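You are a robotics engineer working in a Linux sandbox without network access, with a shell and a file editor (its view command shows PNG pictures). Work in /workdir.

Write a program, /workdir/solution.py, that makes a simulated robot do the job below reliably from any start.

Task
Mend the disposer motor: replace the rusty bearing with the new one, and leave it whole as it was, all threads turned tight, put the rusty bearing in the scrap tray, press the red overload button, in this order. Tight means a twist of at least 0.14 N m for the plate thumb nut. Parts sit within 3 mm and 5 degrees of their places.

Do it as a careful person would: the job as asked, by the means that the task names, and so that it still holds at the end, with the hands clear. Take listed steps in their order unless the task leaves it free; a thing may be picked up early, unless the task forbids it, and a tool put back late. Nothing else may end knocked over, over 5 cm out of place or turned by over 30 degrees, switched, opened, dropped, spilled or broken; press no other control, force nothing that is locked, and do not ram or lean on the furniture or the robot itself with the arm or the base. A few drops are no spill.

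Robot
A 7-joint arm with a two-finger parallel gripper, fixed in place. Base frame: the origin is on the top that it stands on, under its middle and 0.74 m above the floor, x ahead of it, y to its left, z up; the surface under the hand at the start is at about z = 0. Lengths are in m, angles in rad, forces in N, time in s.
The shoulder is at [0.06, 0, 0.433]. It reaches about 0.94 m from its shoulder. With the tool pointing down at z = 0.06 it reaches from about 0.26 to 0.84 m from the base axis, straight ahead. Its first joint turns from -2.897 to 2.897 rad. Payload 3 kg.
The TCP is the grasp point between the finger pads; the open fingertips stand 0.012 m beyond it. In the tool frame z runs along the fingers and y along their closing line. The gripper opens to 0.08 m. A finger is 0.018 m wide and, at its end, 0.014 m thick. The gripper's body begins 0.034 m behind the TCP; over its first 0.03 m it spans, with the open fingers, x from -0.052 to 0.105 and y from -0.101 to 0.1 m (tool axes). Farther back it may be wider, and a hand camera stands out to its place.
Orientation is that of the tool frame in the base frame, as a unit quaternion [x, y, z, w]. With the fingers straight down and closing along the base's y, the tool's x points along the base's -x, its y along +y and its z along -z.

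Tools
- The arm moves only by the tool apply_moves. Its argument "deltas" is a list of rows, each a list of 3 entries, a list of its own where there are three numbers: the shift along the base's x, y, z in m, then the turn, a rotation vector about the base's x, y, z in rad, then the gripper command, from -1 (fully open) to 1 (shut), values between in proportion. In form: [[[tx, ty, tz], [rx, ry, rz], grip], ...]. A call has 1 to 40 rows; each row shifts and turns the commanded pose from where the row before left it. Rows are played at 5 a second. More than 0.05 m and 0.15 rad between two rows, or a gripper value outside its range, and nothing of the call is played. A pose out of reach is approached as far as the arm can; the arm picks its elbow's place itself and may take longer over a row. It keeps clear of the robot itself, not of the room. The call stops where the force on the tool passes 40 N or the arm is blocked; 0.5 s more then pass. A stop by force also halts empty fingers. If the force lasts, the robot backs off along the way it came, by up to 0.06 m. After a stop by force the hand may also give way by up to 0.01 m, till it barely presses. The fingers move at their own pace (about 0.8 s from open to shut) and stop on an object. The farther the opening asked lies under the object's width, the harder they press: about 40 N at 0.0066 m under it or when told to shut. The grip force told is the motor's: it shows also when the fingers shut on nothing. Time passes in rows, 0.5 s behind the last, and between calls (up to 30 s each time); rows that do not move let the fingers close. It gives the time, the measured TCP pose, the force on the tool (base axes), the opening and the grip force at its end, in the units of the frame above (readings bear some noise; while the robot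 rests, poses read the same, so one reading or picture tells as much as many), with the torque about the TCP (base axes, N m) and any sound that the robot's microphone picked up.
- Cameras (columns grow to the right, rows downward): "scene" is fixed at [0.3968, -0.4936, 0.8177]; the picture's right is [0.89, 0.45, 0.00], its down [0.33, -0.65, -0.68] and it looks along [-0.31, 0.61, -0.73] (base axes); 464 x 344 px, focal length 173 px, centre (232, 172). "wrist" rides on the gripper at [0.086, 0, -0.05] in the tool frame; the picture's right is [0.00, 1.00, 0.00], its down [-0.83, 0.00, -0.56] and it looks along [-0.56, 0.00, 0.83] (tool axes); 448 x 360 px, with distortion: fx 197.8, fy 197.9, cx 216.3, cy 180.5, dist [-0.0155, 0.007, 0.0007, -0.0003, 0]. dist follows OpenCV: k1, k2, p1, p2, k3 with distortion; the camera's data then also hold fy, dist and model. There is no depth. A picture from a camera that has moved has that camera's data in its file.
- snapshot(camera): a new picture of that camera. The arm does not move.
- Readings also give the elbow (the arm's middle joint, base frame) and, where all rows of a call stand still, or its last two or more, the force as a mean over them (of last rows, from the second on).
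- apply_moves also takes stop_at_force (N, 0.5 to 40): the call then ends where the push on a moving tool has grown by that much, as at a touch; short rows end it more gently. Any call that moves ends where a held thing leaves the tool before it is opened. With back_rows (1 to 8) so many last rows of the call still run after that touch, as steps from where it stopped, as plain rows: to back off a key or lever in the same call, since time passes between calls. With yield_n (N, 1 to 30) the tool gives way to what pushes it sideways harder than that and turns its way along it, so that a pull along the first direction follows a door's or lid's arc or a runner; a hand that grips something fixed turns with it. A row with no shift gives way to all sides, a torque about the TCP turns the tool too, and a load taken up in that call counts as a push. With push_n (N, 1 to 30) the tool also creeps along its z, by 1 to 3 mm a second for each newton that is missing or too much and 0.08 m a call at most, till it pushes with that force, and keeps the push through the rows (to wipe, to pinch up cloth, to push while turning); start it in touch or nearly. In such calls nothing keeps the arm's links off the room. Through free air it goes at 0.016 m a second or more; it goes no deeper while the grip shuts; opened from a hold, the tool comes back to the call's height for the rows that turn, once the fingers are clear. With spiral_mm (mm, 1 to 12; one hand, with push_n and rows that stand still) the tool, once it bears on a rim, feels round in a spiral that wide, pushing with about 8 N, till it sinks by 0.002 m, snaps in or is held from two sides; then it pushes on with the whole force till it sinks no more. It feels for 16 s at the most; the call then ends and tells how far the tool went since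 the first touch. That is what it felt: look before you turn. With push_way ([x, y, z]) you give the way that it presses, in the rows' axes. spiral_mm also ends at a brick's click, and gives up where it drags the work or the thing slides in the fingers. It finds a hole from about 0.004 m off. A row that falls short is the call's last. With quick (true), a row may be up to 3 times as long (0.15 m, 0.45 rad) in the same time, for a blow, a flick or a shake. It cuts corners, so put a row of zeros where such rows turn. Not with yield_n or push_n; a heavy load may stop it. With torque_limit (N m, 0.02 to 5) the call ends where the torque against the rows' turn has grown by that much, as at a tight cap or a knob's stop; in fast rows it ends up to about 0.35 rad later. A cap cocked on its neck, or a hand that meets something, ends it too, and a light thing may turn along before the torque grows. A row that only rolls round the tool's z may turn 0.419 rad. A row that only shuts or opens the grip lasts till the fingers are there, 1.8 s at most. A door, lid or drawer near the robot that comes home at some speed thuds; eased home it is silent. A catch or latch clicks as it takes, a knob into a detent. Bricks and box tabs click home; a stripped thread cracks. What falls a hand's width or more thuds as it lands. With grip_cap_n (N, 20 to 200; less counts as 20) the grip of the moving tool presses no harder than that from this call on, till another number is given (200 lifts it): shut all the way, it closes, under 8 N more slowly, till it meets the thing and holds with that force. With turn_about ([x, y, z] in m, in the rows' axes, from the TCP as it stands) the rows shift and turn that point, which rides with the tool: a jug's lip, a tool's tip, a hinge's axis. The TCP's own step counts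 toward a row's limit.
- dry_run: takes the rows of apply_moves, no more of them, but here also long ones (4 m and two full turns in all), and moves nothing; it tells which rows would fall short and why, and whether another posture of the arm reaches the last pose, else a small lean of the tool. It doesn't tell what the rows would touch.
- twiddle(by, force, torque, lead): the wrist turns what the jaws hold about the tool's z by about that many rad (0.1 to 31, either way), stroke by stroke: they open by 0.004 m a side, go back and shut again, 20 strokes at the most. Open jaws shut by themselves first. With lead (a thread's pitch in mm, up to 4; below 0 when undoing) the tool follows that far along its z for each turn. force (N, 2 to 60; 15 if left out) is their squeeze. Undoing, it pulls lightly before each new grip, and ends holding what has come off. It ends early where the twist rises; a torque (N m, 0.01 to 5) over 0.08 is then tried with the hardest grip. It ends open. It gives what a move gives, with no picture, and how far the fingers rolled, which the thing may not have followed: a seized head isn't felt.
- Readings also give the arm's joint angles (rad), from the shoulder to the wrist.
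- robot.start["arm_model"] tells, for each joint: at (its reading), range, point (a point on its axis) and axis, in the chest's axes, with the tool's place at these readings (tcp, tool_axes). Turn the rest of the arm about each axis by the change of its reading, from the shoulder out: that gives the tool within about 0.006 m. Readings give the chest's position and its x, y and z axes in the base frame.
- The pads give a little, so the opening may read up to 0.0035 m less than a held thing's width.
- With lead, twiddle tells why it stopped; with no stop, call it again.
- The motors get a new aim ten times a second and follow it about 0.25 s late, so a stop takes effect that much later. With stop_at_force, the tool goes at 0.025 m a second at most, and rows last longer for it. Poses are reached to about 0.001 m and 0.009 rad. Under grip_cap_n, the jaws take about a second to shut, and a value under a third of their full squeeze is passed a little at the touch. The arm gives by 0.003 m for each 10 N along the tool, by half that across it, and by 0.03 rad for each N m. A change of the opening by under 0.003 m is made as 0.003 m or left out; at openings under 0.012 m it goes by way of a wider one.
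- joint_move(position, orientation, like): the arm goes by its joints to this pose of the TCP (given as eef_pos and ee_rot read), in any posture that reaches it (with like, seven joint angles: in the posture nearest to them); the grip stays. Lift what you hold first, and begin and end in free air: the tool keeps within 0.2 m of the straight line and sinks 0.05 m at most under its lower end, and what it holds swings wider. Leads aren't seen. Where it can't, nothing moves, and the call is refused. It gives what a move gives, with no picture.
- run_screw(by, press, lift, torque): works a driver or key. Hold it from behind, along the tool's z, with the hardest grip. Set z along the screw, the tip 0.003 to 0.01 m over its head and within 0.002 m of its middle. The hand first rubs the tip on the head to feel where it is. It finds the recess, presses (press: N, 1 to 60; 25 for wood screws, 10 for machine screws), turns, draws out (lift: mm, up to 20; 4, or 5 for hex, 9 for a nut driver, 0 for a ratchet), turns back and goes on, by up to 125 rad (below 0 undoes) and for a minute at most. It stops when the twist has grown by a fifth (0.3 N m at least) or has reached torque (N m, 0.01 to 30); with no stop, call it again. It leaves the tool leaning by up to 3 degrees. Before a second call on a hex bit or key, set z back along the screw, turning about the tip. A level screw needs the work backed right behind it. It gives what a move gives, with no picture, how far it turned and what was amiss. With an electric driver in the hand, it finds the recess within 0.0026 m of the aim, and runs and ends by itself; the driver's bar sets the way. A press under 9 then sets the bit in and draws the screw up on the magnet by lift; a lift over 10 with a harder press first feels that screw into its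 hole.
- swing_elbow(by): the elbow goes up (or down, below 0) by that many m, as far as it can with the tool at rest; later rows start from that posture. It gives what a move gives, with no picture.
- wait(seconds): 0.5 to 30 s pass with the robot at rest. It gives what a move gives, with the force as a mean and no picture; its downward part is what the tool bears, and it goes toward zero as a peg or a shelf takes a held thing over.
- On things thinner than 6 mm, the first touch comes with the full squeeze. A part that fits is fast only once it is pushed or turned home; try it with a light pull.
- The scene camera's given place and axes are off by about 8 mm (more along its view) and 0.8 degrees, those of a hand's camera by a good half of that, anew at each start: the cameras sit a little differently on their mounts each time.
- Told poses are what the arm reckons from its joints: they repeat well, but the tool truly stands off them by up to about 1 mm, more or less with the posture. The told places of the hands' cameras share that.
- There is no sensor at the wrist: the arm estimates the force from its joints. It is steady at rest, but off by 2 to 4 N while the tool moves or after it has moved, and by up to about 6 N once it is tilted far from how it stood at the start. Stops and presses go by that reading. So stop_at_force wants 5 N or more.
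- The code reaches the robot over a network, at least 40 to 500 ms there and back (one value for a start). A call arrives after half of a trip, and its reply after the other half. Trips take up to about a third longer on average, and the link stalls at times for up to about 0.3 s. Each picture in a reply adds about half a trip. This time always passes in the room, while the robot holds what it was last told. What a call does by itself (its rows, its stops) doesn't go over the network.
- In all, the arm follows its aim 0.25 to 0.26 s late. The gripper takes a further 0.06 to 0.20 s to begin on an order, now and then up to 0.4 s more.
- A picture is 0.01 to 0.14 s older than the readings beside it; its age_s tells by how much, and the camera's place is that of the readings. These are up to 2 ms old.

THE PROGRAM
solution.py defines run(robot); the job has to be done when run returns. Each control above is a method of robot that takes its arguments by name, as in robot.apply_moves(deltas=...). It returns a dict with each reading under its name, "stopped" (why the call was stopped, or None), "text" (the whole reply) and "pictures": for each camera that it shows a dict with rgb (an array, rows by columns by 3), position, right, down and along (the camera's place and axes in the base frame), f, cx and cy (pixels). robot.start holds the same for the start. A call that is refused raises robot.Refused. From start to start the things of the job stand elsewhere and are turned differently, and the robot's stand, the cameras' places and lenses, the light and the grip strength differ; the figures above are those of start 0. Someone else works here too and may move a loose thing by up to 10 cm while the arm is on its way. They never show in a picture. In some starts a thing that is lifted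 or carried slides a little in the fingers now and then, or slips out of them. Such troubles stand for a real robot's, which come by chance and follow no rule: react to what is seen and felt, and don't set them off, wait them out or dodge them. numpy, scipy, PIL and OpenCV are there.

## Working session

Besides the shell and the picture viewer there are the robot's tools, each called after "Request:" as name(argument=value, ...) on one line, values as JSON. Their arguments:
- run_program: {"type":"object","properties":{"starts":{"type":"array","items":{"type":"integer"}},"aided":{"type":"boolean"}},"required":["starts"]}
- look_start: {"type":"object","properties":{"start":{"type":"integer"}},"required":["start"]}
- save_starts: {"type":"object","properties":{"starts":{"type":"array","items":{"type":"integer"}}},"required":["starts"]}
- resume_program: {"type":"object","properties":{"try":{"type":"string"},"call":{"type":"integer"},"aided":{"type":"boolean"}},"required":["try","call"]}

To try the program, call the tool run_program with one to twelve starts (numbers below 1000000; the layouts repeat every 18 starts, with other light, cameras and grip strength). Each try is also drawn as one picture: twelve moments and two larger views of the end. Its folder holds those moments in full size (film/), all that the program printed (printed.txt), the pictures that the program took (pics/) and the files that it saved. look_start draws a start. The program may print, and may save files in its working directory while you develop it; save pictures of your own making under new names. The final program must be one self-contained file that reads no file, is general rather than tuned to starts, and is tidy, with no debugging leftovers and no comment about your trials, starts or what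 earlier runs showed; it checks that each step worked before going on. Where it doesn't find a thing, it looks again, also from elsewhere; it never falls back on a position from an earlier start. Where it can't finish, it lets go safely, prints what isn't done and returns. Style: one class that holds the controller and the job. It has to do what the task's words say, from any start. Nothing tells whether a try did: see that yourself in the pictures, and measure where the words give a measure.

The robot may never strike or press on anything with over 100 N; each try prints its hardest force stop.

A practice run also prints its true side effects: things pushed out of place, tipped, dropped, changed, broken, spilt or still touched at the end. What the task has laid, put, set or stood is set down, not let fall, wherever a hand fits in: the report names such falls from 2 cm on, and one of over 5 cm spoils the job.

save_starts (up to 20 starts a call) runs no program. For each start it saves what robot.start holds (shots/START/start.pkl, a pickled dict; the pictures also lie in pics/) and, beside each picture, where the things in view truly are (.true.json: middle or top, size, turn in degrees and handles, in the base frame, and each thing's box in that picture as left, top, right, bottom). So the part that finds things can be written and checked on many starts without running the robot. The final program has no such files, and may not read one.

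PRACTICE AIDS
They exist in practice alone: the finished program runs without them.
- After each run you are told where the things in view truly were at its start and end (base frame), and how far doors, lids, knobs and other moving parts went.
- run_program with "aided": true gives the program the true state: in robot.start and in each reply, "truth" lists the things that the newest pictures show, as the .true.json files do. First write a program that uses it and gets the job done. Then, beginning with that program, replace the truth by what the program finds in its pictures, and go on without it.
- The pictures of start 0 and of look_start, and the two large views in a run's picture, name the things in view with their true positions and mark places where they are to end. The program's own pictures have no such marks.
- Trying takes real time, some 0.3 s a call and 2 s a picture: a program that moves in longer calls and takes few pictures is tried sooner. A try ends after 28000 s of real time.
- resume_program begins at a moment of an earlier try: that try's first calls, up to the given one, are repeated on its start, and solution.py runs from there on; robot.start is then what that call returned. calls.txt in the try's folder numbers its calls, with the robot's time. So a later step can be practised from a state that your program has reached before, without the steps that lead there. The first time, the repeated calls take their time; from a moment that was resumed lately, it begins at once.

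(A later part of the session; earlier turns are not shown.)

```bash
cd /workdir && cat src/00_head.py src/10_motion.py
```

```text
"""Mends the disposer motor: swaps its bearing, closes it, scraps the old bearing, resets it."""

import cv2
import numpy as np
from scipy.optimize import least_squares
from scipy.spatial.transform import Rotation

# Hue, its spread (degrees), and the least and the most saturation.
COLOURS = {
    "red": (0, 10, 0.45, 1),
    "rust": (18, 12, 0.35, 0.58),
    "bronze": (36, 10, 0.42, 1),
    "brass": (44, 10, 0.42, 1),
    "blue": (218, 20, 0.3, 1),
    "pale blue": (222, 20, 0.16, 1),
    "steel": (0, 180, 0, 0.2),
}
EDGE_NOISE = 1.0
SURE, MISS_TRUST = 0.5, 0.8

# Shapes, in metres from the middle of their underside. Circles are (x, y, z, radius), boxes are
# level rectangles (x0, x1, y0, y1, z), solids are upright cylinders (x, y, low, high, radius) that
# hide what lies behind them, and spots are coloured rings (x, y, z, radius, colour).
BEARING = {
    "circles": [(0, 0, 0.011, 0.0175), (0, 0, 0.011, 0.015), (0, 0, 0.011, 0.0105),
                (0, 0, 0.011, 0.008), (0, 0, 0, 0.0175)],
    "solids": [(0, 0, 0, 0.0107, 0.0172)],
    "width": 0.035, "height": 0.011, "grasp": 0.0138,
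}
NUT = {
    "circles": [(0, 0, 0.0118, 0.0102), (0, 0, 0.0113, 0.0033), (0, 0, 0.0018, 0.0105)],
    "solids": [(0, 0, 0.002, 0.0104, 0.0103)],
    "spots": [(0, 0, 0.0118, 0.008, "brass")],
    "width": 0.0213, "height": 0.012, "grasp": 0.0142,
}
UPTURNED_NUT = {
    "circles": [(0, 0, 0.012, 0.0089), (0, 0, 0.012, 0.0031), (0, 0, 0.0008, 0.0105)],
    "solids": [(0, 0, 0.001, 0.0095, 0.0103), (0, 0, 0.0095, 0.0117, 0.0087)],
}
PARTS = {
    "near nut": NUT,
    "far nut": NUT,
    "collar": {
        "circles": [(0, 0, 0.012, 0.0129), (0, 0, 0.012, 0.0079), (0, 0, 0.0004, 0.0129)],
        "solids": [(0, 0, 0, 0.0117, 0.0127)],
        "spots": [(0, 0, 0.012, 0.0105, "bronze")],
        "width": 0.026, "height": 0.012, "grasp": 0.014,
    },
    "rusty bearing": dict(BEARING, spots=[(0, 0, 0.011, 0.0162, "rust")],
                          circles=[(0, 0, 0.011, 0.0175), (0, 0, 0.011, 0.008), (0, 0, 0, 0.0175)]),
    "new bearing": dict(BEARING, spots=[(0, 0, 0.011, 0.0128, "pale blue"), (0, 0, 0.011, 0.0128, "blue")]),
    "plate": {
        "circles": [(0, 0, 0.004, 0.081), (0, 0, 0.019, 0.023), (0, 0, 0.019, 0.0111),
                    (0, 0, 0.004, 0.023), (0.03, -0.052, 0.004, 0.007), (-0.026, 0.052, 0.0094, 0.0082)],
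        "boxes": [(-0.026, 0.014, -0.064, -0.04, 0.0043)],
        "solids": [(0, 0, 0.004, 0.0185, 0.0225)],
        "spots": [(0.0065, -0.0465, 0.0043, 0.001, "red"), (0, 0, 0.004, 0.045, "steel")],
        "width": 0.0448, "height": 0.019, "grasp": 0.0175, "keyed": True,
    },
}
BUTTON = np.array([0.03, -0.052, 0.159])
BUTTON_TRAVEL = 0.004
HOUSING = {
    "circles": [],
    "boxes": [(-0.095, 0.095, -0.09, 0.09, 0.017)],
    "solids": [(0, 0, 0.017, 0.149, 0.0805), (0.03, -0.052, 0.15, 0.1585, 0.005)],
    "spots": [(*BUTTON, 0.002, "red")],
    "keyed": True,
}
OPEN_TOP = [(0, 0, 0.15, 0.081), (0, 0, 0.15, 0.077), (0, 0, 0.166, 0.0065), (*BUTTON, 0.005)]
STUD, POST_TOP = 0.069, 0.166
# The open motor's top as rings (x, y, inner radius, outer radius, height).
RELIEF = [(0, 0, -1, 0.081, 0.112), (0, 0, -1, 0.011, 0.126), (0, 0, -1, 0.007, POST_TOP),
          (0, 0, 0.043, 0.058, 0.127), (0, 0, 0.045, 0.056, 0.131), (0, 0, 0.077, 0.081, 0.15),
          (-STUD, 0, -1, 0.004, POST_TOP), (STUD, 0, -1, 0.004, POST_TOP),
          (*BUTTON[:2], -1, 0.012, 0.149), (*BUTTON[:2], -1, 0.005, BUTTON[2])]
SEATS = {
    "bearing": np.array([0, 0, 0.126]),
    "collar": np.array([0, 0, 0.137]),
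    "plate": np.array([0, 0, 0.15]),
    "near stud": np.array([-STUD, 0, 0.154]),
    "far stud": np.array([STUD, 0, 0.154]),
}
MOTOR_RADIUS, MOTOR_HEIGHT, BOARD_TOP = 0.081, 0.17, 0.017
TRAY_SIZE, TRAY_FLOOR, TRAY_RIMS = (0.11, 0.13), 0.004, {"red": 0.022, "blue": 0.011}
THREAD_PITCH, THREAD_RUN = 0.001, 0.006
TIGHT_TORQUE = 0.18

# The robot: its shoulder axis, its stand's plate, and boxes round the hand in the tool frame.
SHOULDER, SHOULDER_HEIGHT = np.array([0.06, 0.0]), 0.433
WRIST_BACK, WRIST_ASIDE, WRIST_GIRTH = 0.207, 0.088, 0.06
STAND = np.array([[-0.2, -0.13, 0.07], [0.146, 0.213, 0.1]])
HAND = [((-0.022, -0.101, -0.07), (0.022, 0.101, -0.034)),
        ((-0.031, -0.101, -0.105), (0.031, 0.101, -0.07)),
        ((-0.052, -0.03, -0.09), (-0.03, 0.03, -0.045)),
        ((0.078, -0.013, -0.072), (0.0975, 0.013, -0.051)),
        ((0.1, -0.013, -0.072), (0.105, 0.013, -0.062)),
        ((-0.045, -0.045, -0.26), (0.045, 0.045, -0.105))]
FINGERTIP, FINGER_HALF_WIDTH, FINGER_THICKNESS, SPARE_GAP = 0.012, 0.009, 0.014, 0.014
PALM_HEIGHT = 0.045
CAMERA, CAMERA_LEAN = (0.086, 0, -0.05), 0.57
LEANS = (0.0, -0.12, 0.25, -0.25, 0.4, 0.55, -0.4, 0.7)
STEEP_LEANS = (-0.55, -0.65, 0.85, 0.97)
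ROLLING_LEANS, ROLLING_ROOM = (0.8, -0.5), 0.25
WRIST_TURN = (-1.5, 3.25)
STROKE = (-2.9, 1.2)
TRANSIT, HIGH, NEAREST, MARGIN = 0.215, 0.29, 0.315, 0.007


class MotorMender:
    """The arm's controller, its eyes and the job."""

    def __init__(self, robot):
        self.robot = robot
        self.state = robot.start
        self.gap = robot.start["finger_gap"]
        self.mount = np.zeros(6)
        self.calibrated = False
        self.motor = None
        self.fitted = {"bearing": "rusty bearing", "collar": "collar", "plate": "plate",
                       "near stud": "near nut", "far stud": "far nut"}
        self.lying = []
        self.held = None
        self.hold = None
        self.askew = None
        self.upturned = False
        self.way_up = []
        self.trays = {}
        self.bench = None
        self.hand = np.vstack([
            np.stack(np.meshgrid(*[np.linspace(a, b, int((b - a) / 0.02) + 2) for a, b in zip(*box)]),
                     -1).reshape(-1, 3) for box in HAND])
        self.follow_arm()

    # ------------------------------------------------------------------ the arm
    # A stance is [x, y, z, yaw, lean]: at yaw 0 the camera is on the base's side of the fingers,
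    # and a lean above 0 raises the camera's side.

    @staticmethod
    def attitude(yaw, lean):
        return Rotation.from_euler("ZY", [yaw, lean + np.pi])

    @staticmethod
    def polar(point):
        x, y = np.asarray(point)[:2] - SHOULDER
        return np.hypot(x, y), np.arctan2(y, x)

    @staticmethod
    def heading(angle):
        return np.array([np.cos(angle), np.sin(angle)])

    @property
    def tcp(self):
        return np.array(self.state["eef_pos"], float)

    @property
    def tool(self):
        return Rotation.from_quat(self.state["ee_rot"])

    def follow_arm(self):
        """Takes the measured pose for the commanded one."""
        axes = self.tool.as_matrix()
        yaw = np.arctan2(-axes[0, 1], axes[1, 1])
        by_joint = self.polar(self.tcp)[1] - self.state["joint angles"][6]
        yaw += 2 * np.pi * np.round((by_joint - yaw) / (2 * np.pi))
        self.aim = np.r_[self.tcp, yaw, np.arctan2(axes[2, 0], -axes[2, 2])]
        self.aim_turn = self.tool

    def wrist_yaws(self, point, yaws=np.arange(0, 6.28, 0.1)):
        """Those of the yaws, give or take whole turns, that the wrist can take at the point."""
        base = self.polar(point)[1] + WRIST_TURN[0]
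        turned = base + (np.asarray(yaws, float) - base) % (2 * np.pi)
        return [yaw for yaw in turned if yaw - base < WRIST_TURN[1] - WRIST_TURN[0]]

    def easy_yaw(self, point, yaws):
        """The one of the yaws, give or take whole turns, that is nearest to the middle of the wrist's range."""
        middle = self.polar(point)[1] + np.mean(WRIST_TURN)
        return middle + min((np.asarray(yaws) - middle + np.pi) % (2 * np.pi) - np.pi, key=abs)

    def grip(self):
        return float(np.clip(1 - self.gap / 0.04, -1, 1))

    def rows(self, path, step, twist=0.14):
        rows, stance, turn = [], self.aim, self.aim_turn
        for goal in path:
            change = np.asarray(goal) - stance
            awry = (turn * self.attitude(*stance[3:]).inv()).as_rotvec()
            turning = np.linalg.norm(change[3:]) + np.linalg.norm(awry)
            count = int(max(np.linalg.norm(change[:3]) / step, turning / twist)) + 1
            for share in np.arange(1, count + 1) / count:
                following = Rotation.from_rotvec(awry * (1 - share)) * self.attitude(*(stance + change * share)[3:])
                rows.append([(change[:3] / count).tolist(), (following * turn.inv()).as_rotvec().tolist(), self.grip()])
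                turn = following
            stance = np.asarray(goal)
        return rows

    def reachable(self, path):
        rows = self.rows(path, 0.04)
        if len(rows) > 40:
            rows = self.rows(path, 0.12, 0.6)
        return len(rows) <= 40 and "fall short" not in self.robot.dry_run(deltas=rows)["text"]

    def play(self, rows, **options):
        """Plays rows; tells whether they all ran. Raises when the held part is lost."""
        whole = True
        for first in range(0, len(rows), 40):
            self.state = self.robot.apply_moves(deltas=rows[first:first + 40], **options)
            if self.state["stopped"] or "out of reach" in self.state["text"]:
                whole = False
                break
        if not whole:
            self.follow_arm()
        if self.held and ("left the tool" in self.state["text"] or self.state["finger_gap"] < 0.007):
            name, self.held = self.held, None
            self.note_lying(name, np.r_[self.tcp, 0, 0, 0], lost=True)
            raise RuntimeError(f"the {name} slipped out of the fingers")
        return whole

    def still(self, count):
        return [[[0, 0, 0], [0, 0, 0], self.grip()]] * count

    def glide(self, *path, step=0.04, **options):
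        """Moves through the stances; tells whether it got to the last."""
        if self.held:
            step = min(step, 0.025)
        if not self.play(self.rows(path, step, 0.1 if self.held else 0.14) + self.still(1), **options):
            return False
        self.aim = np.array(path[-1], float)
        self.aim_turn = self.attitude(*self.aim[3:])
        return True

    def go(self, *path, step=0.04):
        if not self.glide(*path, step=step):
            raise RuntimeError(f"the arm was stopped on its way: {self.state['stopped'] or 'out of reach'}")

    def at_height(self, z):
        return np.r_[self.aim[:2], z, self.aim[3:]]

    def settle(self, tolerance=0.0004):
        """Nudges the tool until its measured pose agrees with the commanded one."""
        for _ in range(3):
            shift = self.aim[:3] - self.tcp
            turn = (self.aim_turn * self.tool.inv()).as_rotvec()
            if np.linalg.norm(shift[:2]) < tolerance and abs(shift[2]) < 0.001 and np.linalg.norm(turn) < 0.008:
                return
            self.play([[(0.8 * shift).tolist(), (0.8 * turn).tolist(), self.grip()]] + self.still(1))

    def touch(self, z, force=7, step=0.003):
        """Goes to the height unless something is in the way; tells whether it touched."""
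        stance = self.at_height(z)
        touched = not self.glide(stance, step=step, stop_at_force=force)
        if touched:
            self.aim[3:] = stance[3:]
        return touched

    def roll(self, joint):
        """Rolls the hand about its own axis until the last joint reads this much; returns the turn."""
        change = self.state["joint angles"][6] - joint
        count = int(abs(change) / 0.35) + 1
        turn = self.aim_turn.apply([0, 0, -change / count])
        if not self.play([[[0, 0, 0], turn.tolist(), self.grip()]] * count + self.still(1)):
            raise RuntimeError("the wrist was stopped in a turn")
        self.aim[3] += change
        self.aim_turn = Rotation.from_rotvec(count * turn) * self.aim_turn
        return abs(change)

    def raise_elbow(self):
        self.state = self.robot.swing_elbow(by=0.2)
        self.follow_arm()

    def tool_at(self, joints):
        """The tool's place and turn with the arm's joints at these angles."""
        model = self.robot.start["arm_model"]
        place, turn = np.array(model["tcp"]), Rotation.from_matrix(np.transpose(model["tool_axes"]))
        for k in reversed(range(len(joints))):
            swing = Rotation.from_rotvec((joints[k] - model["at"][k]) * np.array(model["axis"][k]))
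            place, turn = model["point"][k] + swing.apply(place - model["point"][k]), swing * turn
        return place + (0, 0, SHOULDER_HEIGHT), turn

    def by_joints(self, place, turn, like):
        """Goes by the joints to a pose, in the posture nearest to the given one; tells whether there was a way."""
        try:
            self.state = self.robot.joint_move(position=np.asarray(place).tolist(), orientation=turn.as_quat().tolist(),
                                               like=np.asarray(like).tolist())
        except self.robot.Refused:
            return False
        self.follow_arm()
        return True

    def hops(self, goal):
        """Postures on the way to the goal, with the elbow opened as far as it takes to keep the hand up."""
        start = np.array(self.state["joint angles"])
        share = np.linspace(0, 1, int(np.abs(goal - start).max() / 0.6) + 3)[1:-1, None]
        for opened in (0, 0.2, 0.4, 0.6):
            postures = start + share * (goal - start) - opened * np.sin(np.pi * share) * np.eye(7)[3]
            if all(self.tool_at(posture)[0][2] > min(self.tcp[2], HIGH) - 0.01 for posture in postures):
                return postures
        return []

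    def straighten(self):
        """Unwinds the arm if the shoulder or the forearm has twisted far round; tells whether the arm moved."""
        _, forward, shoulder, _, forearm = self.state["joint angles"][:5]
        if not self.calibrated or (abs(shoulder) < (1.1 if forward < 0 else 2.0) and abs(forearm) < 1.7):
            return False
        azimuth, yaw = self.polar(self.motor)[1], self.easy_yaw(self.motor, [self.aim[3]])
        place, turn = [*SHOULDER + 0.5 * self.heading(azimuth), HIGH], self.attitude(yaw, 0)
        plain = np.array([azimuth, 0.1, 0, 2.3, 0, 0.8, azimuth - yaw])
        self.raise_elbow()
        if not self.glide(*self.route([*place, yaw, 0])):
            self.glide(self.at_height(HIGH))
        if not self.by_joints(place, turn, plain):
            for posture in self.hops(plain):
                self.by_joints(*self.tool_at(posture), posture)
            self.by_joints(place, turn, plain)
        return True

    def jaws(self, gap):
        if gap > 0:
            self.held, self.upturned = None, False
        self.gap = min(gap, 0.08)
        self.play(self.still(3 if gap else 4))

    def gripping(self, name):
        return -0.0035 < self.state["finger_gap"] - PARTS[name]["width"] < 0.002

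    def wrist(self, stance):
        """Where the wrist is at a stance, with the elbow over the arm's line."""
        back = self.attitude(*stance[3:]).apply([0, 0, -1])
        inward = -np.r_[self.heading(self.polar(stance)[1]), 0]
        return stance[:3] + WRIST_BACK * back + WRIST_ASIDE * self.unit(inward - (inward @ back) * back)

    def cramped(self, path):
        """Whether the wrist comes so near the shoulder on the path that the elbow has to swing out."""
        wrists = np.array([self.wrist(stance) for start, end in zip(path, path[1:])
                           for stance in np.linspace(start, end, 4)]) - (*SHOULDER, SHOULDER_HEIGHT)
        return np.linalg.norm(wrists, axis=1).min() < 0.21 or np.linalg.norm(wrists[:, :2], axis=1).min() < 0.178

    def clearance(self, stance, load=0.03):
        """The room between the hand, with a load of this radius, and the motor, the stand or the bench."""
        points = self.attitude(*stance[3:]).apply(self.hand) + stance[:3]
        points = np.vstack([points, self.wrist(stance), stance[:3] - (0, 0, FINGERTIP)])
        girth = np.zeros(len(points))
        girth[-2] = WRIST_GIRTH
        wide = np.linalg.norm(points[:, :2] - self.motor[:2], axis=1) - MOTOR_RADIUS
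        wide[-1] -= MOTOR_RADIUS if self.held == "plate" else load
        high = points[:, 2] - MOTOR_HEIGHT
        to_motor = np.hypot(np.maximum(wide, 0), np.maximum(high, 0)) - girth
        to_stand = np.linalg.norm(np.maximum(np.maximum(STAND[0] - points, points - STAND[1]), 0), axis=1) - girth
        return min(to_motor.min(), to_stand.min() + 0.9 * MARGIN, points[:-1, 2].min() - 0.003)

    def clear_path(self, path, room):
        for start, end in zip(path, path[1:]):
            count = int(max(np.linalg.norm((end - start)[:3]) / 0.015, np.abs(end - start)[3:].max() / 0.15)) + 2
            if any(self.clearance(s) < room for s in np.linspace(start, end, count)):
                return False
        return True

    def route(self, stance):
        """The way to a stance: straight where that is clear, else over the motor and round the base."""
        stance = np.asarray(stance, float)
        line = np.linspace(self.aim, stance, 12)
        radii = [self.polar(s)[0] for s in line]
        if min(radii) >= min(NEAREST, radii[0], radii[-1]) - 0.003 and self.clear_path([self.aim, stance], 0.025):
            return [stance]
        (r0, a0), (r1, a1) = self.polar(self.aim), self.polar(stance)
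        line[:, 2] = np.linspace(max(self.aim[2], TRANSIT), max(stance[2], TRANSIT), len(line))
        for s, r, a in zip(line, np.linspace(r0, r1, len(line)), np.linspace(a0, a1, len(line))):
            s[:2] = SHOULDER + r * self.heading(a)
            s[2] = max(s[2], TRANSIT - 0.02 - self.attitude(*s[3:]).apply(self.hand)[:, 2].min())
        return [*line[[0, 3, 6, 9, 11]], stance]

    def travel(self, stance):
        self.go(*self.route(stance))

    def ways_down(self, stances, hover):
        """The stances with open ways to just short of them; first those with room to spare and the elbow in line."""
        narrow, cramped = [], []
        for stance in stances:
            radius, angle = self.polar(stance)
            near = stance + (0, 0, hover, 0, 0)
            nearer = [goal - np.r_[0.003 * self.heading(angle), 0, 0, 0] for goal in (stance, near)]
            detours = [(height, swing) for swing in (0, -0.5, 0.5) for height in (0.16, 0.12, 0.09)]
            for height, swing in [(TRANSIT, 0)] + detours * int(radius < NEAREST):
                entry = SHOULDER + max(radius, NEAREST) * self.heading(angle + swing)
                way = [np.r_[entry, max(TRANSIT, near[2]), near[3:]],
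                       np.r_[near[:2], max(height, near[2]), near[3:]], near]
                if not self.clear_path([*way, stance], MARGIN):
                    continue
                if self.cramped([*way, stance]):
                    cramped.append((stance, way))
                elif self.reachable([*self.route(way[0]), *way, stance, *nearer]):
                    yield stance, way
                else:
                    narrow.append((stance, way))
        for stance, way in narrow + cramped:
            if self.reachable([*self.route(way[0]), *way, stance]):
                yield stance, way

    def go_down(self, stances, hover, **options):
        """Goes to just short of the first of the stances that the arm can get to; returns that stance."""
        for stance, way in self.ways_down(stances, hover):
            self.travel(way[0])
            if self.straighten():
                self.travel(way[0])
            self.way_up = way[::-1]
            if self.reachable([*way[1:], stance]) and self.glide(*way[1:], **options):
                return stance
            self.rise()
        raise RuntimeError("the hand finds no way down to the place")

    def rise(self):
        """Goes up to the height of travel: the way the hand came, else straight up, else away from the base."""
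        way = [stance for stance in self.way_up if stance[2] > self.aim[2] - 0.005]
        if way:
            self.glide(self.at_height(way[0][2]), *way)
        self.way_up = []
        if self.aim[2] > TRANSIT - 0.003 or self.glide(self.at_height(TRANSIT)):
            return
        for swing in (0, -0.5, 0.5, -1, 1):
            self.raise_elbow()
            radius, angle = self.polar(self.aim)
            stance = np.r_[SHOULDER + max(radius, NEAREST) * self.heading(angle + swing), TRANSIT, self.aim[3:]]
            if self.clear_path([self.aim, stance], 0) and self.glide(stance):
                return
        raise RuntimeError("the hand finds no way up")

    def look(self):
        view = self.develop(self.robot.snapshot(camera="wrist")["pictures"]["wrist"], self.state["finger_gap"])
        view["tool"] = self.tool.as_matrix()
        return view

    def look_down(self, point, height=0.37):
        """A view from straight over a point, or from as near to that as the arm gets."""
        radius, angle = self.polar(point)
        place = SHOULDER + np.clip(radius + 0.045, 0.3, 0.62) * self.heading(angle)
        self.glide(*self.route([*place, height, angle, CAMERA_LEAN]))
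        return self.look()
```

```bash
cd /workdir && cat src/40_hold.py src/50_job.py
```

```text
    # ------------------------------------------------------------------ taking up and setting down

    def note_lying(self, name, pose, lost=False):
        """Remembers a part that lies loose, and with it the places and yaws at which the hand has missed it."""
        self.lying.append({"name": name, "pose": pose, "lost": lost, "misses": []})
        return self.lying[-1]

    @staticmethod
    def missed_yaws(item):
        return [yaw for spot, yaw in item["misses"] if np.linalg.norm((spot - item["pose"][:3])[:2]) < 0.012]

    def try_for(self, item, taking, *arguments):
        """Tries to take a lying part; after a miss the part counts as lost."""
        try:
            taking(item, *arguments)
        except RuntimeError:
            item["misses"].append((item["pose"][:3] + (0, 0, PARTS[item["name"]]["height"] / 2), self.aim[3]))
            item["lost"] = True
            raise

    def note_hold(self, name, pose):
        """Remembers how the part at this pose sits in the hand."""
        tool = self.tool.as_matrix()
        self.held, self.hold = name, (tool.T @ (pose[:3] - self.tcp), tool.T @ self.turn(pose))
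        self.askew = None

    def held_pose(self):
        tool = self.tool.as_matrix()
        axes = tool @ self.hold[1]
        tilt = np.cross((0, 0, 1), axes[:, 2])
        tilt *= np.arccos(np.clip(axes[2, 2], -1, 1)) / (np.linalg.norm(tilt) + 1e-9)
        level = Rotation.from_rotvec(-tilt).as_matrix() @ axes
        return np.r_[self.tcp + tool @ self.hold[0], np.arctan2(level[1, 0], level[0, 0]), tilt[:2]]

    def check_hold(self, view):
        """Measures how the part sits in the fingers now; tells whether it could be made out."""
        shape, pose = UPTURNED_NUT if self.upturned else PARTS[self.held], self.held_pose()
        yaw = 0.03 * shape.get("keyed", False)
        fitted, _, share = self.fit([view], shape, pose, [0.001, 0.001, 0.0002, yaw, 0.005, 0.005], held=True)
        if share < 0.5:
            pose = self.snap(view, shape, pose, (0.008, 0, 0.008), 0.001, held=True)
            slid, _, better = self.fit([view], shape, pose, [0.002, 0.001, 0.002, 3 * yaw, 0.03, 0.2], held=True)
            if better > share + 0.08:
                fitted, share = slid, better
        if share > 0.35:
            self.note_hold(self.held, fitted)
        return share > 0.35

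    def carrying(self, place, yaw):
        """The stance that holds the part level at the place."""
        offset, axes = self.hold
        lean = np.arctan2(axes[0, 2], -axes[2, 2])
        lean *= abs(lean) > 0.04
        return np.r_[place - self.attitude(yaw, lean).apply(offset), yaw, lean]

    def grasping(self, name, pose, yaw, lean=0.0):
        """The stance that takes a part by its sides with the fingertips just over its underside."""
        turn = self.attitude(yaw, lean)
        lowest = turn.apply([-np.sign(lean) * FINGER_HALF_WIDTH, 0, FINGERTIP])
        on_axis = turn.apply([-np.clip(lean / 0.75, -1, 1) * FINGER_HALF_WIDTH, 0, FINGERTIP])
        return np.r_[pose[:2] - on_axis[:2], pose[2] + PARTS[name]["grasp"] - FINGERTIP - lowest[2], yaw, lean]

    def roomiest(self, name, stances, item=None):
        """A few unlike ones of the stances, with room for the hand and for the fingers round the part."""
        ring = np.array([self.heading(angle) for angle in np.linspace(0, 2 * np.pi, 80)])
        board = self.outline(HOUSING)[0]
        things = [self.placed(self.motor, board)[:, :2]] + [tray["rim"] for tray in self.trays.values()]
        things += [other["pose"][:2] + PARTS[other["name"]]["circles"][0][3] * ring
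                   for other in self.lying if other is not item]
        things = np.vstack(things)
        fingers = (FINGER_HALF_WIDTH, (PARTS[name]["width"] + SPARE_GAP) / 2 + FINGER_THICKNESS)
        rated = []
        for stance in stances:
            offsets = (things - stance[:2]) @ np.column_stack([self.heading(stance[3] + k) for k in (0, np.pi / 2)])
            finger_room = np.linalg.norm(np.maximum(np.abs(offsets) - fingers, 0), axis=1).min()
            room = self.clearance(stance)
            if room > MARGIN and finger_room > 0:
                turning = abs(stance[3] - self.polar(stance)[1] - np.mean(WRIST_TURN))
                rated.append((min(room, 0.03) + 2 * min(finger_room, 0.008) - 0.002 * turning, stance))
        chosen = []
        for _, stance in sorted(rated, key=lambda pair: -pair[0]):
            if all(abs(stance[3] - other[3]) > 0.35 for other in chosen):
                chosen.append(stance)
        return chosen[:4]

    def grasps(self, item):
        """Stances to take a lying part, the upright ones first."""
        name, pose = item["name"], item["pose"]
        yaws = self.wrist_yaws(pose)
        if name == "plate":
            turns = [t for t in np.arange(4) * np.pi / 2 if self.wrist_yaws(self.motor, [self.motor[3] + t])]
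            yaws = self.wrist_yaws(pose, pose[3] + np.array(turns))
        for lean in LEANS:
            stances = [self.grasping(name, pose, yaw, lean) for yaw in yaws]
            stances = [stance for stance in stances if not self.stand_hides(stance, pose[:3])]
            for cramped in (False, True):
                yield from self.roomiest(name, [s for s in stances if self.cramped([s, s]) == cramped], item)

    def stand_hides(self, stance, point):
        """Whether the robot's stand is in the camera's line to the point, from a little over the stance."""
        eye = stance[:3] + self.attitude(*stance[3:]).apply(CAMERA) + (0, 0, 0.025)
        line = np.linspace(point, eye, 30)
        return ((line > STAND[0] - 0.005) & (line < STAND[1] + (0.005, 0.005, 0))).all(1).any()

    def pick(self, name):
        """Takes up a lying part, right side up."""
        for _ in range(3):
            self.try_for(next(item for item in self.lying if item["name"] == name), self.take_up)
            self.straighten()
            if not self.upturned:
                return
            self.set_down(self.rolling_places())
            self.try_for(self.lying[-1], self.turn_over)
        raise RuntimeError(f"the {name} does not come to lie right side up")

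    def take_up(self, item):
        """Takes up a part that lies flat."""
        name = item["name"]
        for _ in range(3):
            self.jaws(PARTS[name]["width"] + SPARE_GAP)
            stance = self.go_down(self.grasps(item), 0.1 if name == "plate" else 0.065)
            view = self.look()
            seen = self.sightings(view, PARTS[name], item["pose"], 0.025, item["pose"][2])
            if not seen:
                break
            moved = seen[0][1] - item["pose"]
            item["pose"] = seen[0][1]
            item["pose"][2] = TRAY_FLOOR * (item["pose"][2] > TRAY_FLOOR / 2)
            turned = ((moved[3] + np.pi) % (2 * np.pi) - np.pi) * (name == "plate")
            if np.linalg.norm(moved[:2]) < 0.008 and abs(turned) < 0.15:
                self.close_on(item, view, stance[3] + turned, stance[4])
            self.rise()
            if self.held:
                return
        raise RuntimeError(f"the {name} is not seen where it lay")

    def close_on(self, item, view, yaw, lean):
        """Goes down round a part that the view shows, checks how it lies, and grips it."""
        name, shape = item["name"], PARTS[item["name"]]
        keyed = shape.get("keyed", False)
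        pose = self.fit([view], shape, item["pose"], [0.003, 0.003, 0.001, 0.03 * keyed, 0, 0])[0]
        stance = self.grasping(name, pose, yaw, lean)
        self.go(stance + (0, 0, 0.025, 0, 0))
        views = [view, self.look()]
        slack = [0.002, 0.002, 0.002, 0.03 * keyed, 0, 0]
        pose, _, share = self.fit(views, shape, pose, slack)
        if shape is NUT:
            other, _, better = self.fit(views, UPTURNED_NUT, pose, slack)
            if better > share + 0.1:
                pose, share, self.upturned = other, better, True
        if share < 0.5:
            raise RuntimeError(f"the {name} does not lie flat")
        item["pose"] = pose
        stance = self.grasping(name, pose, yaw, lean)
        self.go(stance + (0, 0, 0.02, 0, 0))
        if self.touch(stance[2], 8) and self.tcp[2] > stance[2] + 0.003:
            raise RuntimeError(f"the fingers did not get down round the {name}")
        self.settle()
        self.jaws(0)
        if not self.gripping(name):
            raise RuntimeError(f"the {name} was not gripped")
        self.lying = [other for other in self.lying if other is not item]
        self.note_hold(name, pose)
        self.check_hold(self.look())

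    def set_down(self, places):
        """Sets the held part down at the first of the places that the arm can get to."""
        name = self.held
        stance = self.go_down((stance for place in places for stance in self.roomiest(
            name, [self.carrying(place, yaw) for yaw in self.wrist_yaws(place)])), 0.04)
        place = stance[:3] + self.attitude(*stance[3:]).apply(self.hold[0])
        self.check_hold(self.look())
        stance = self.carrying(place, stance[3])
        self.go(stance + (0, 0, 0.02, 0, 0))
        if not self.touch(stance[2] - 0.008) or self.held_pose()[2] > place[2] + 0.006:
            self.bench["room"] = np.minimum(self.bench["room"],
                                            np.linalg.norm(self.bench["points"] - place[:2], axis=1))
            raise RuntimeError(f"the place for the {name} was not free")
        pose = self.held_pose()
        self.jaws(PARTS[name]["width"] + SPARE_GAP)
        self.note_lying(name, np.r_[pose[:2], place[2], pose[3], 0, 0])
        self.rise()

    def lay_aside(self):
        self.set_down(np.r_[spot, 0.0] for spot in self.free_spots(self.held))

    # ------------------------------------------------------------------ the job

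    def seat_yaw(self, seat):
        """The hand's yaw at a seat: square to the plate's boss, or with the fingers clear of the posts."""
        if seat == "plate":
            turns = np.array([self.aim[3] - self.held_pose()[3]] if self.held else [0, np.pi])
        elif "stud" in seat:
            turns = np.array([np.pi * (seat == "near stud"), np.pi / 2, -np.pi / 2])
        else:
            turns = np.arctan2(BUTTON[1], BUTTON[0]) + np.array([0, np.pi])
        return self.easy_yaw(self.seat(seat), self.motor[3] + turns)

    def go_over(self, seat):
        """Goes over a seat and measures the motor's place from there; returns the view."""
        for _ in range(3):
            self.travel([*self.seat(seat)[:2], TRANSIT, self.seat_yaw(seat), 0])
            view = self.look()
            if self.held == "plate" or self.check_motor(view):
                return view
        raise RuntimeError("the motor's place could not be measured")

    def seated(self, seat, name):
        """Whether the part is seen on its seat, level and at the right height."""
        view = self.go_over(seat)
        pose = np.r_[self.seat(seat), self.motor[3], 0, 0]
        fitted, _, share = self.fit([view], PARTS[name], pose, [0.0005, 0.0005, 0.002, 0.03 * (seat == "plate"), 0, 0])
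        return share > (0.25 if name == "collar" else 0.42) and np.linalg.norm(fitted[:3] - pose[:3]) < 0.002

    def doubt(self, seat):
        """After a failed grip at a seat: takes the part for lost unless it is seen there."""
        name = self.fitted[seat]
        self.jaws(PARTS[name]["width"] + SPARE_GAP)
        self.rise()
        if not self.seated(seat, name):
            del self.fitted[seat]
            self.note_lying(name, np.r_[self.seat(seat), 0, 0, 0], lost=True)
        raise RuntimeError(f"the {name} was not gripped on its seat")

    def stroke(self, seat, direction, height):
        """Winds the open hand back, grips the nut at this height and turns it; returns the turn."""
        start, end = STROKE[::direction]
        self.jaws(NUT["width"] + 0.008)
        self.roll(start)
        self.go(self.at_height(height))
        self.jaws(0)
        if not self.gripping(self.fitted[seat]):
            self.doubt(seat)
        if direction > 0:
            self.go(self.at_height(height - THREAD_PITCH))
        return self.roll(end)

    def unscrew(self, seat):
        """Turns the nut between the fingers until a light pull lifts it; ends holding it."""
        bottom, risen = self.aim[2], 0.0
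        while risen < 2 * THREAD_RUN:
            risen += self.stroke(seat, -1, bottom + min(risen, THREAD_RUN)) / (2 * np.pi) * THREAD_PITCH
            if risen > THREAD_RUN + THREAD_PITCH and not self.touch(self.aim[2] + 0.008, 8, 0.001):
                return
        raise RuntimeError("a thumb nut did not come off")

    def tighten(self, seat):
        """Runs the nut between the fingers down, until it is twice found to bear the tightening twist."""
        bottom = self.seat(seat)[2] + NUT["grasp"]
        left, proofs = THREAD_RUN, 0
        while left > -THREAD_RUN:
            left -= self.stroke(seat, 1, bottom + max(left, THREAD_PITCH)) / (2 * np.pi) * THREAD_PITCH
            if left < 0:
                self.jaws(NUT["width"] + 0.008)
                self.roll(np.mean(STROKE) - 0.7)
                self.state = self.robot.twiddle(by=1.4, force=25, torque=TIGHT_TORQUE)
                proofs += "torque asked" in (self.state["stopped"] or "")
                place, self.gap = self.aim[:3], self.state["finger_gap"]
                self.follow_arm()
                self.go(np.r_[place, self.aim[3], 0])
                if proofs == 2:
                    return
        raise RuntimeError("a thumb nut did not get tight")

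    def take_off(self, seat):
        """Takes the part off a seat and lays it aside."""
        if seat in self.fitted:
            name = self.fitted[seat]
            self.jaws(PARTS[name]["width"] + SPARE_GAP)
            self.go_over(seat)
            pose = np.r_[self.seat(seat), self.motor[3], 0, 0]
            stance = self.grasping(name, pose, self.seat_yaw(seat))
            self.go(np.r_[stance[:2], POST_TOP + FINGERTIP + 0.01, stance[3:]])
            self.settle()
            if self.touch(stance[2], 8) and self.tcp[2] > stance[2] + 0.003:
                self.doubt(seat)
            self.settle()
            if "stud" in seat:
                self.unscrew(seat)
                pose[:3] = self.tcp - (0, 0, PARTS[name]["grasp"])
            self.jaws(0)
            if not self.gripping(name):
                self.doubt(seat)
            self.note_hold(name, pose)
            del self.fitted[seat]
            if not self.glide(self.at_height(POST_TOP + FINGERTIP + 0.012), step=0.005, stop_at_force=20):
                self.fitted[seat] = name
                self.jaws(PARTS[name]["width"] + SPARE_GAP)
                raise RuntimeError(f"the {name} sticks")
            self.go(self.at_height(TRANSIT))
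        if self.held:
            self.lay_aside()

    def thread_on(self, seat):
        """Lowers the held part over its post; where it catches, tries a little aside and then feels round."""
        run, force = (THREAD_RUN, 6) if "stud" in seat else (0.0, 10)
        bottom, over = self.seat(seat)[2], self.aim
        for k, spiral in enumerate((0, 0, 0, 0, 0, 2, 4, 4), 1):
            self.touch(self.aim[2] - self.held_pose()[2] + bottom - 0.005, force)
            if self.held_pose()[2] > POST_TOP - 0.003 and not spiral:
                aside = 0.0005 * np.sqrt(k) * self.heading(2.4 * k)
                self.go(self.at_height(over[2]), over + np.r_[aside, 0, 0, 0])
            elif self.held_pose()[2] > bottom + run + 0.003:
                self.play(self.still(3), push_n=force, spiral_mm=max(spiral, 2))
                self.follow_arm()
            if self.held_pose()[2] < bottom + run + 0.003:
                return
        raise RuntimeError(f"the {self.held} did not go down onto its seat")

    def put_on(self, seat, name):
        """Fetches a part and seats it; a nut is also turned tight."""
        if seat in self.fitted:
            self.take_off(seat)
        if self.held:
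            self.lay_aside()
        if seat == "collar" and "bearing" not in self.fitted:
            self.put_on("bearing", "new bearing")
        if name == "plate":
            self.go_over(seat)
        self.pick(name)
        if abs(self.carrying(self.tcp, 0)[4]) > 0.1:
            self.lay_aside()
            self.pick(name)
        self.check_hold(self.go_over(seat))
        self.go(self.carrying(np.r_[self.seat(seat)[:2], POST_TOP + 0.008], self.seat_yaw(seat)))
        view = self.look()
        if name != "plate" and not self.check_motor(view):
            raise RuntimeError("the motor has moved")
        self.check_hold(view)
        self.go(self.carrying(np.r_[self.seat(seat)[:2], POST_TOP + 0.005], self.seat_yaw(seat)))
        self.settle(0.0002)
        self.thread_on(seat)
        self.fitted[seat] = name
        if "stud" in seat:
            self.tighten(seat)
        self.jaws(PARTS[name]["width"] + SPARE_GAP)
        self.go(self.at_height(TRANSIT))
        if not self.seated(seat, name):
            raise RuntimeError(f"the {name} is not seen on its seat")

    def go_over_tray(self):
        """Goes over the scrap tray, looking round for it if it is gone; returns its middle."""
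        outward = self.heading(self.polar(self.motor)[1])
        last = self.trays["red"]["middle"] if "red" in self.trays else self.motor[:2] + 0.24 * outward
        sideways = 0.12 * outward[::-1] * (1, -1)
        for place, height in ((last, TRANSIT), (last, 0.33), (last + sideways, 0.33), (last - sideways, 0.33)):
            radius, angle = self.polar(place)
            self.travel([*SHOULDER + min(radius, 0.7) * self.heading(angle), height, angle, 0])
            if self.find_tray([self.look()], "red", place, 0.3):
                return self.trays["red"]["middle"]
        raise RuntimeError("the scrap tray was not found")

    def scrap(self):
        """Sets the rusty bearing down in the scrap tray."""
        if not self.held:
            self.pick("rusty bearing")
        middle = self.go_over_tray()
        outward = self.heading(self.polar(middle)[1])
        self.set_down([np.r_[middle + shift * outward, TRAY_FLOOR] for shift in (0, -0.02, 0.02)])
        if np.linalg.norm(self.lying[-1]["pose"][:2] - self.go_over_tray()) > 0.04:
            raise RuntimeError("the rusty bearing is not in the scrap tray")

    def press_button(self):
        """Presses the overload button home with the end of one finger, until it clicks."""
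        self.go_over("plate")
        self.jaws(0)
        button = self.placed(self.motor, BUTTON)
        place = button[:2] + FINGER_THICKNESS / 2 * self.heading(self.aim[3] + np.pi / 2)
        self.go(np.r_[place, button[2] + FINGERTIP + 0.004, self.aim[3:]])
        self.settle()
        self.touch(button[2] + FINGERTIP - BUTTON_TRAVEL - 0.002, 15, 0.001)
        clicked = "click" in self.state["text"]
        self.go(self.at_height(button[2] + FINGERTIP + 0.006), step=0.003)
        self.go(self.at_height(TRANSIT))
        if not clicked:
            raise RuntimeError("the button did not click")

    def steps(self):
        yield "find the motor and the trays", self.survey
        for seat in ("near stud", "far stud", "plate", "collar", "bearing"):
            yield f"take off the {self.fitted[seat]}", lambda seat=seat: self.take_off(seat)
        for seat, name in (("bearing", "new bearing"), ("collar", "collar"), ("plate", "plate"),
                           ("near stud", "near nut"), ("far stud", "far nut")):
            yield f"fit the {name}", lambda seat=seat, name=name: self.put_on(seat, name)
        yield "put the rusty bearing in the scrap tray", self.scrap
        yield "press the overload button", self.press_button

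    def attempt(self, step):
        """Does a step, starting it over after a mishap; returns the last trouble if it never works."""
        trouble = None
        for _ in range(8):
            try:
                self.recover()
                step()
                return None
            except (RuntimeError, self.robot.Refused) as error:
                trouble = error
        return trouble

    def withdraw(self):
        """Lays down whatever is still held and takes the hand away."""
        if self.held:
            self.lay_aside()
        self.jaws(0.08)
        self.go(self.at_height(0.33))

    def mend(self):
        steps = list(self.steps())
        for done, (_, step) in enumerate(steps):
            trouble = self.attempt(step)
            if trouble:
                print(f"Stopped because {trouble}. Not done:", "; ".join(label for label, _ in steps[done:]))
                break
        else:
            print("The motor is mended, the rusty bearing is scrapped and the button is pressed.")
        self.lying = [item for item in self.lying if not item["lost"]]
        self.attempt(self.withdraw)


def run(robot):
    MotorMender(robot).mend()
```

```bash
cd /workdir && grep -n "> rescue " runs/046_start94/log.txt | head -3; awk '/> rescue /{c++} c==1' runs/046_start94/log.txt | head -90 | cut -c1-220
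```

```text
161:> rescue {name:new bearing,pose:[-0.0263 0.2379 0.0000 0.0000 0.0000 0.0000],lost:True,misses:(([-0.0577 0.2590 0.0095],4.7),([-0.0258 0.2373 0.0055],1.928))} [-0.0263 0.2379 0.0055] [0.0000 0.0000 1.0000]
194:> rescue {name:new bearing,pose:[-0.0274 0.2379 0.0000 0.0000 0.0000 0.0000],lost:True,misses:(([-0.0577 0.2590 0.0095],4.7),([-0.0258 0.2373 0.0055],1.928),([-0.0263 0.2379 0.0055],4.642))} [-0.0274 0.2379 0.0055] [0.0000 0.0000 1.0000]
331:> rescue {name:new bearing,pose:[-0.0262 0.2384 0.0000 0.0000 0.0000 0.0000],lost:True,misses:(([-0.0577 0.2590 0.0095],4.7),([-0.0258 0.2373 0.0055],1.928),([-0.0263 0.2379 0.0055],4.642),([-0.0274 0.2379 0.0055],4.639))} [-0.0262 0.2384 0.0055] [0.0000 0.0000 1.0000]
> rescue {name:new bearing,pose:[-0.0263 0.2379 0.0000 0.0000 0.0000 0.0000],lost:True,misses:(([-0.0577 0.2590 0.0095],4.7),([-0.0258 0.2373 0.0055],1.928))} [-0.0263 0.2379 0.0055] [0.0000 0.0000 1.0000]
 #97 apply t=137 n=3  p=[-0.0144 0.2917 0.2895] f=[-0.2,0.1,0.3] tz=0.03 gap=0.049 j=[-0.0,0.5,1.8,2.6,-0.4,1.4,0.4]
 #98 dry every row is in reach
 #99 apply t=143 n=22  p=[-0.0439 0.2972 0.2130] f=[-0.1,-0.1,1.5] tz=-0.12 gap=0.049 j=[-0.0,0.6,1.7,2.8,-0.9,0.8,-2.1]
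 #100 dry every row is in reach
 #101 apply t=151 n=6 {'stop_at_force': 15} p=[-0.0266 0.2476 0.0568] f=[-0.7,-1.1,1.7] tz=0.03 gap=0.049 j=[1.4,0.6,0.2,2.7,-1.7,0.1,-1.5]
 < go_down [-0.0256 0.2477 0.0582 4.6417 -0.1200]
 #102 apply t=153 n=3  p=[-0.0267 0.2476 0.0568] f=[-0.6,-1.2,1.6] tz=0.03 gap=0.0439 j=[1.4,0.6,0.2,2.7,-1.7,0.1,-1.5]
 #103 snap ('disposer motor', [0.183, 0.42, 0.083], 59.0) ('new bearing', [-0.028, 0.238, 0.01], -20.0) ('otor end plate', [0.183, 0.42, 0.16], 59.0) ('jam scrap', None, 64.0) ('e bearing tray', [-0.057, 0.262, 0.006], 1
 sightings view103 ((0.5465,[-0.0275 0.2368 0.0029 0.0000 0.0000 0.0000]))
 #104 apply t=154 n=2  p=[-0.0274 0.2462 0.0569] f=[-0.3,-0.1,1.6] tz=-0.03 gap=0.0439 j=[1.4,0.6,0.2,2.7,-1.7,0.1,-1.5]
 #105 apply t=155 n=2  p=[-0.0274 0.2464 0.0577] f=[-0.4,0.0,1.1] tz=-0.04 gap=0.0439 j=[1.4,0.6,0.2,2.7,-1.7,0.1,-1.5]
 #106 apply t=156 n=2  p=[-0.0271 0.2470 0.0578] f=[-0.1,-0.4,0.6] tz=-0.11 gap=0.0439 j=[1.4,0.6,0.2,2.7,-1.7,0.1,-1.4]
 #107 apply t=157 n=2  p=[-0.0268 0.2466 0.0584] f=[-0.3,0.4,0.4] tz=-0.01 gap=0.0439 j=[1.4,0.6,0.2,2.7,-1.7,0.1,-1.4]
 #108 apply t=159 n=16 {'stop_at_force': 8} p=[-0.0267 0.2464 0.0553] f=[-0.9,0.1,1.3] tz=-0.04 gap=0.0439 j=[1.4,0.6,0.2,2.7,-1.7,0.1,-1.4] out of reach, approached as far as the arm can: row 3 (row 3: the arm would mee
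 #109 apply t=161 n=4  p=[-0.0267 0.2465 0.0552] f=[-1.2,0.1,1.8] tz=-0.08 gap=0.0 j=[1.4,0.6,0.2,2.7,-1.7,0.1,-1.4]
 #110 apply t=162 n=3  p=[-0.0267 0.2465 0.0552] f=[-1.2,0.0,1.8] tz=-0.08 gap=0.0201 j=[1.4,0.6,0.2,2.7,-1.7,0.1,-1.4]
 #111 apply t=163 n=2  p=[-0.0269 0.2465 0.0576] f=[-0.1,-0.1,1.0] tz=-0.06 gap=0.0201 j=[1.4,0.6,0.2,2.7,-1.6,0.1,-1.5]
 !! rescue RuntimeError('the new bearing could not be lifted')
#112 apply t=166 n=8  p=[-0.0426 0.2976 0.2144] f=[-0.5,0.7,0.0] tz=-0.06 gap=0.0201 j=[-0.2,0.3,1.9,2.9,-0.5,0.5,-2.4]
> search {name:new bearing,pose:[-0.0263 0.2379 0.0000 0.0000 0.0000 0.0000],lost:True,misses:(([-0.0577 0.2590 0.0095],4.7),([-0.0258 0.2373 0.0055],1.928),([-0.0263 0.2379 0.0055],4.642))}
 #113 apply t=168 n=3  p=[-0.0427 0.2975 0.2143] f=[-0.5,0.7,0.0] tz=-0.06 gap=0.0799 j=[-0.2,0.3,1.9,2.9,-0.5,0.5,-2.4]
 #114 apply t=171 n=20  p=[-0.0719 0.2800 0.2533] f=[0.6,-0.2,0.5] tz=0.10 gap=0.0799 j=[-0.4,0.4,2.4,2.9,-0.7,0.8,-0.7] out of reach, approached as far as the arm can: row 11 (row 11: the arm would meet the robot's body
 #115 snap ('disposer motor', [0.183, 0.42, 0.083], 59.0) ('new bearing', [-0.028, 0.238, 0.01], -20.0) ('otor end plate', [0.183, 0.42, 0.16], 59.0) ('jam scrap', None, 64.0) ('e bearing tray', [-0.057, 0.262, 0.006], 1
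 #116 apply t=175 n=12  p=[-0.0236 0.3297 0.2898] f=[-0.8,-0.6,1.3] tz=0.01 gap=0.0799 j=[0.1,0.3,1.7,2.5,-0.3,1.3,0.2]
 #117 snap ('disposer motor', [0.183, 0.42, 0.083], 59.0) ('new bearing', [-0.028, 0.238, 0.01], -20.0) ('otor end plate', [0.183, 0.42, 0.16], 59.0) ('late thumb nut', [0.148, 0.361, 0.16], 59.0) ('late thumb nut', [0.2
 #118 apply t=176 n=2  p=[-0.0149 0.2916 0.2906] f=[-1.5,0.2,1.1] tz=-0.02 gap=0.0799 j=[-0.1,0.4,1.9,2.6,-0.3,1.3,0.3]
 #119 snap ('disposer motor', [0.183, 0.42, 0.083], 59.0) ('new bearing', [-0.028, 0.238, 0.01], -20.0) ('otor end plate', [0.183, 0.42, 0.16], 59.0) ('late thumb nut', [0.148, 0.361, 0.16], 59.0) ('late thumb nut', [0.2
 sightings view115 ((0.9806,[-0.0274 0.2379 0.0014 0.0000 0.0000 0.0000]))
 sightings view117 ((0.8488,[-0.0267 0.2377 0.0013 0.0000 0.0000 0.0000]),(0.1706,[0.0018 0.2399 -0.0001 0.0000 0.0000 0.0000]))
 sightings view119 ((0.8267,[-0.0262 0.2382 0.0017 0.0000 0.0000 0.0000]),(0.1674,[0.0021 0.2400 -0.0001 0.0000 0.0000 0.0000]))
 < agreed_sighting (2.656,[-0.0274 0.2379 0.0014 0.0000 0.0000 0.0000])
< search ([-0.0274 0.2379 0.0055],[0.0000 0.0000 1.0000])
```

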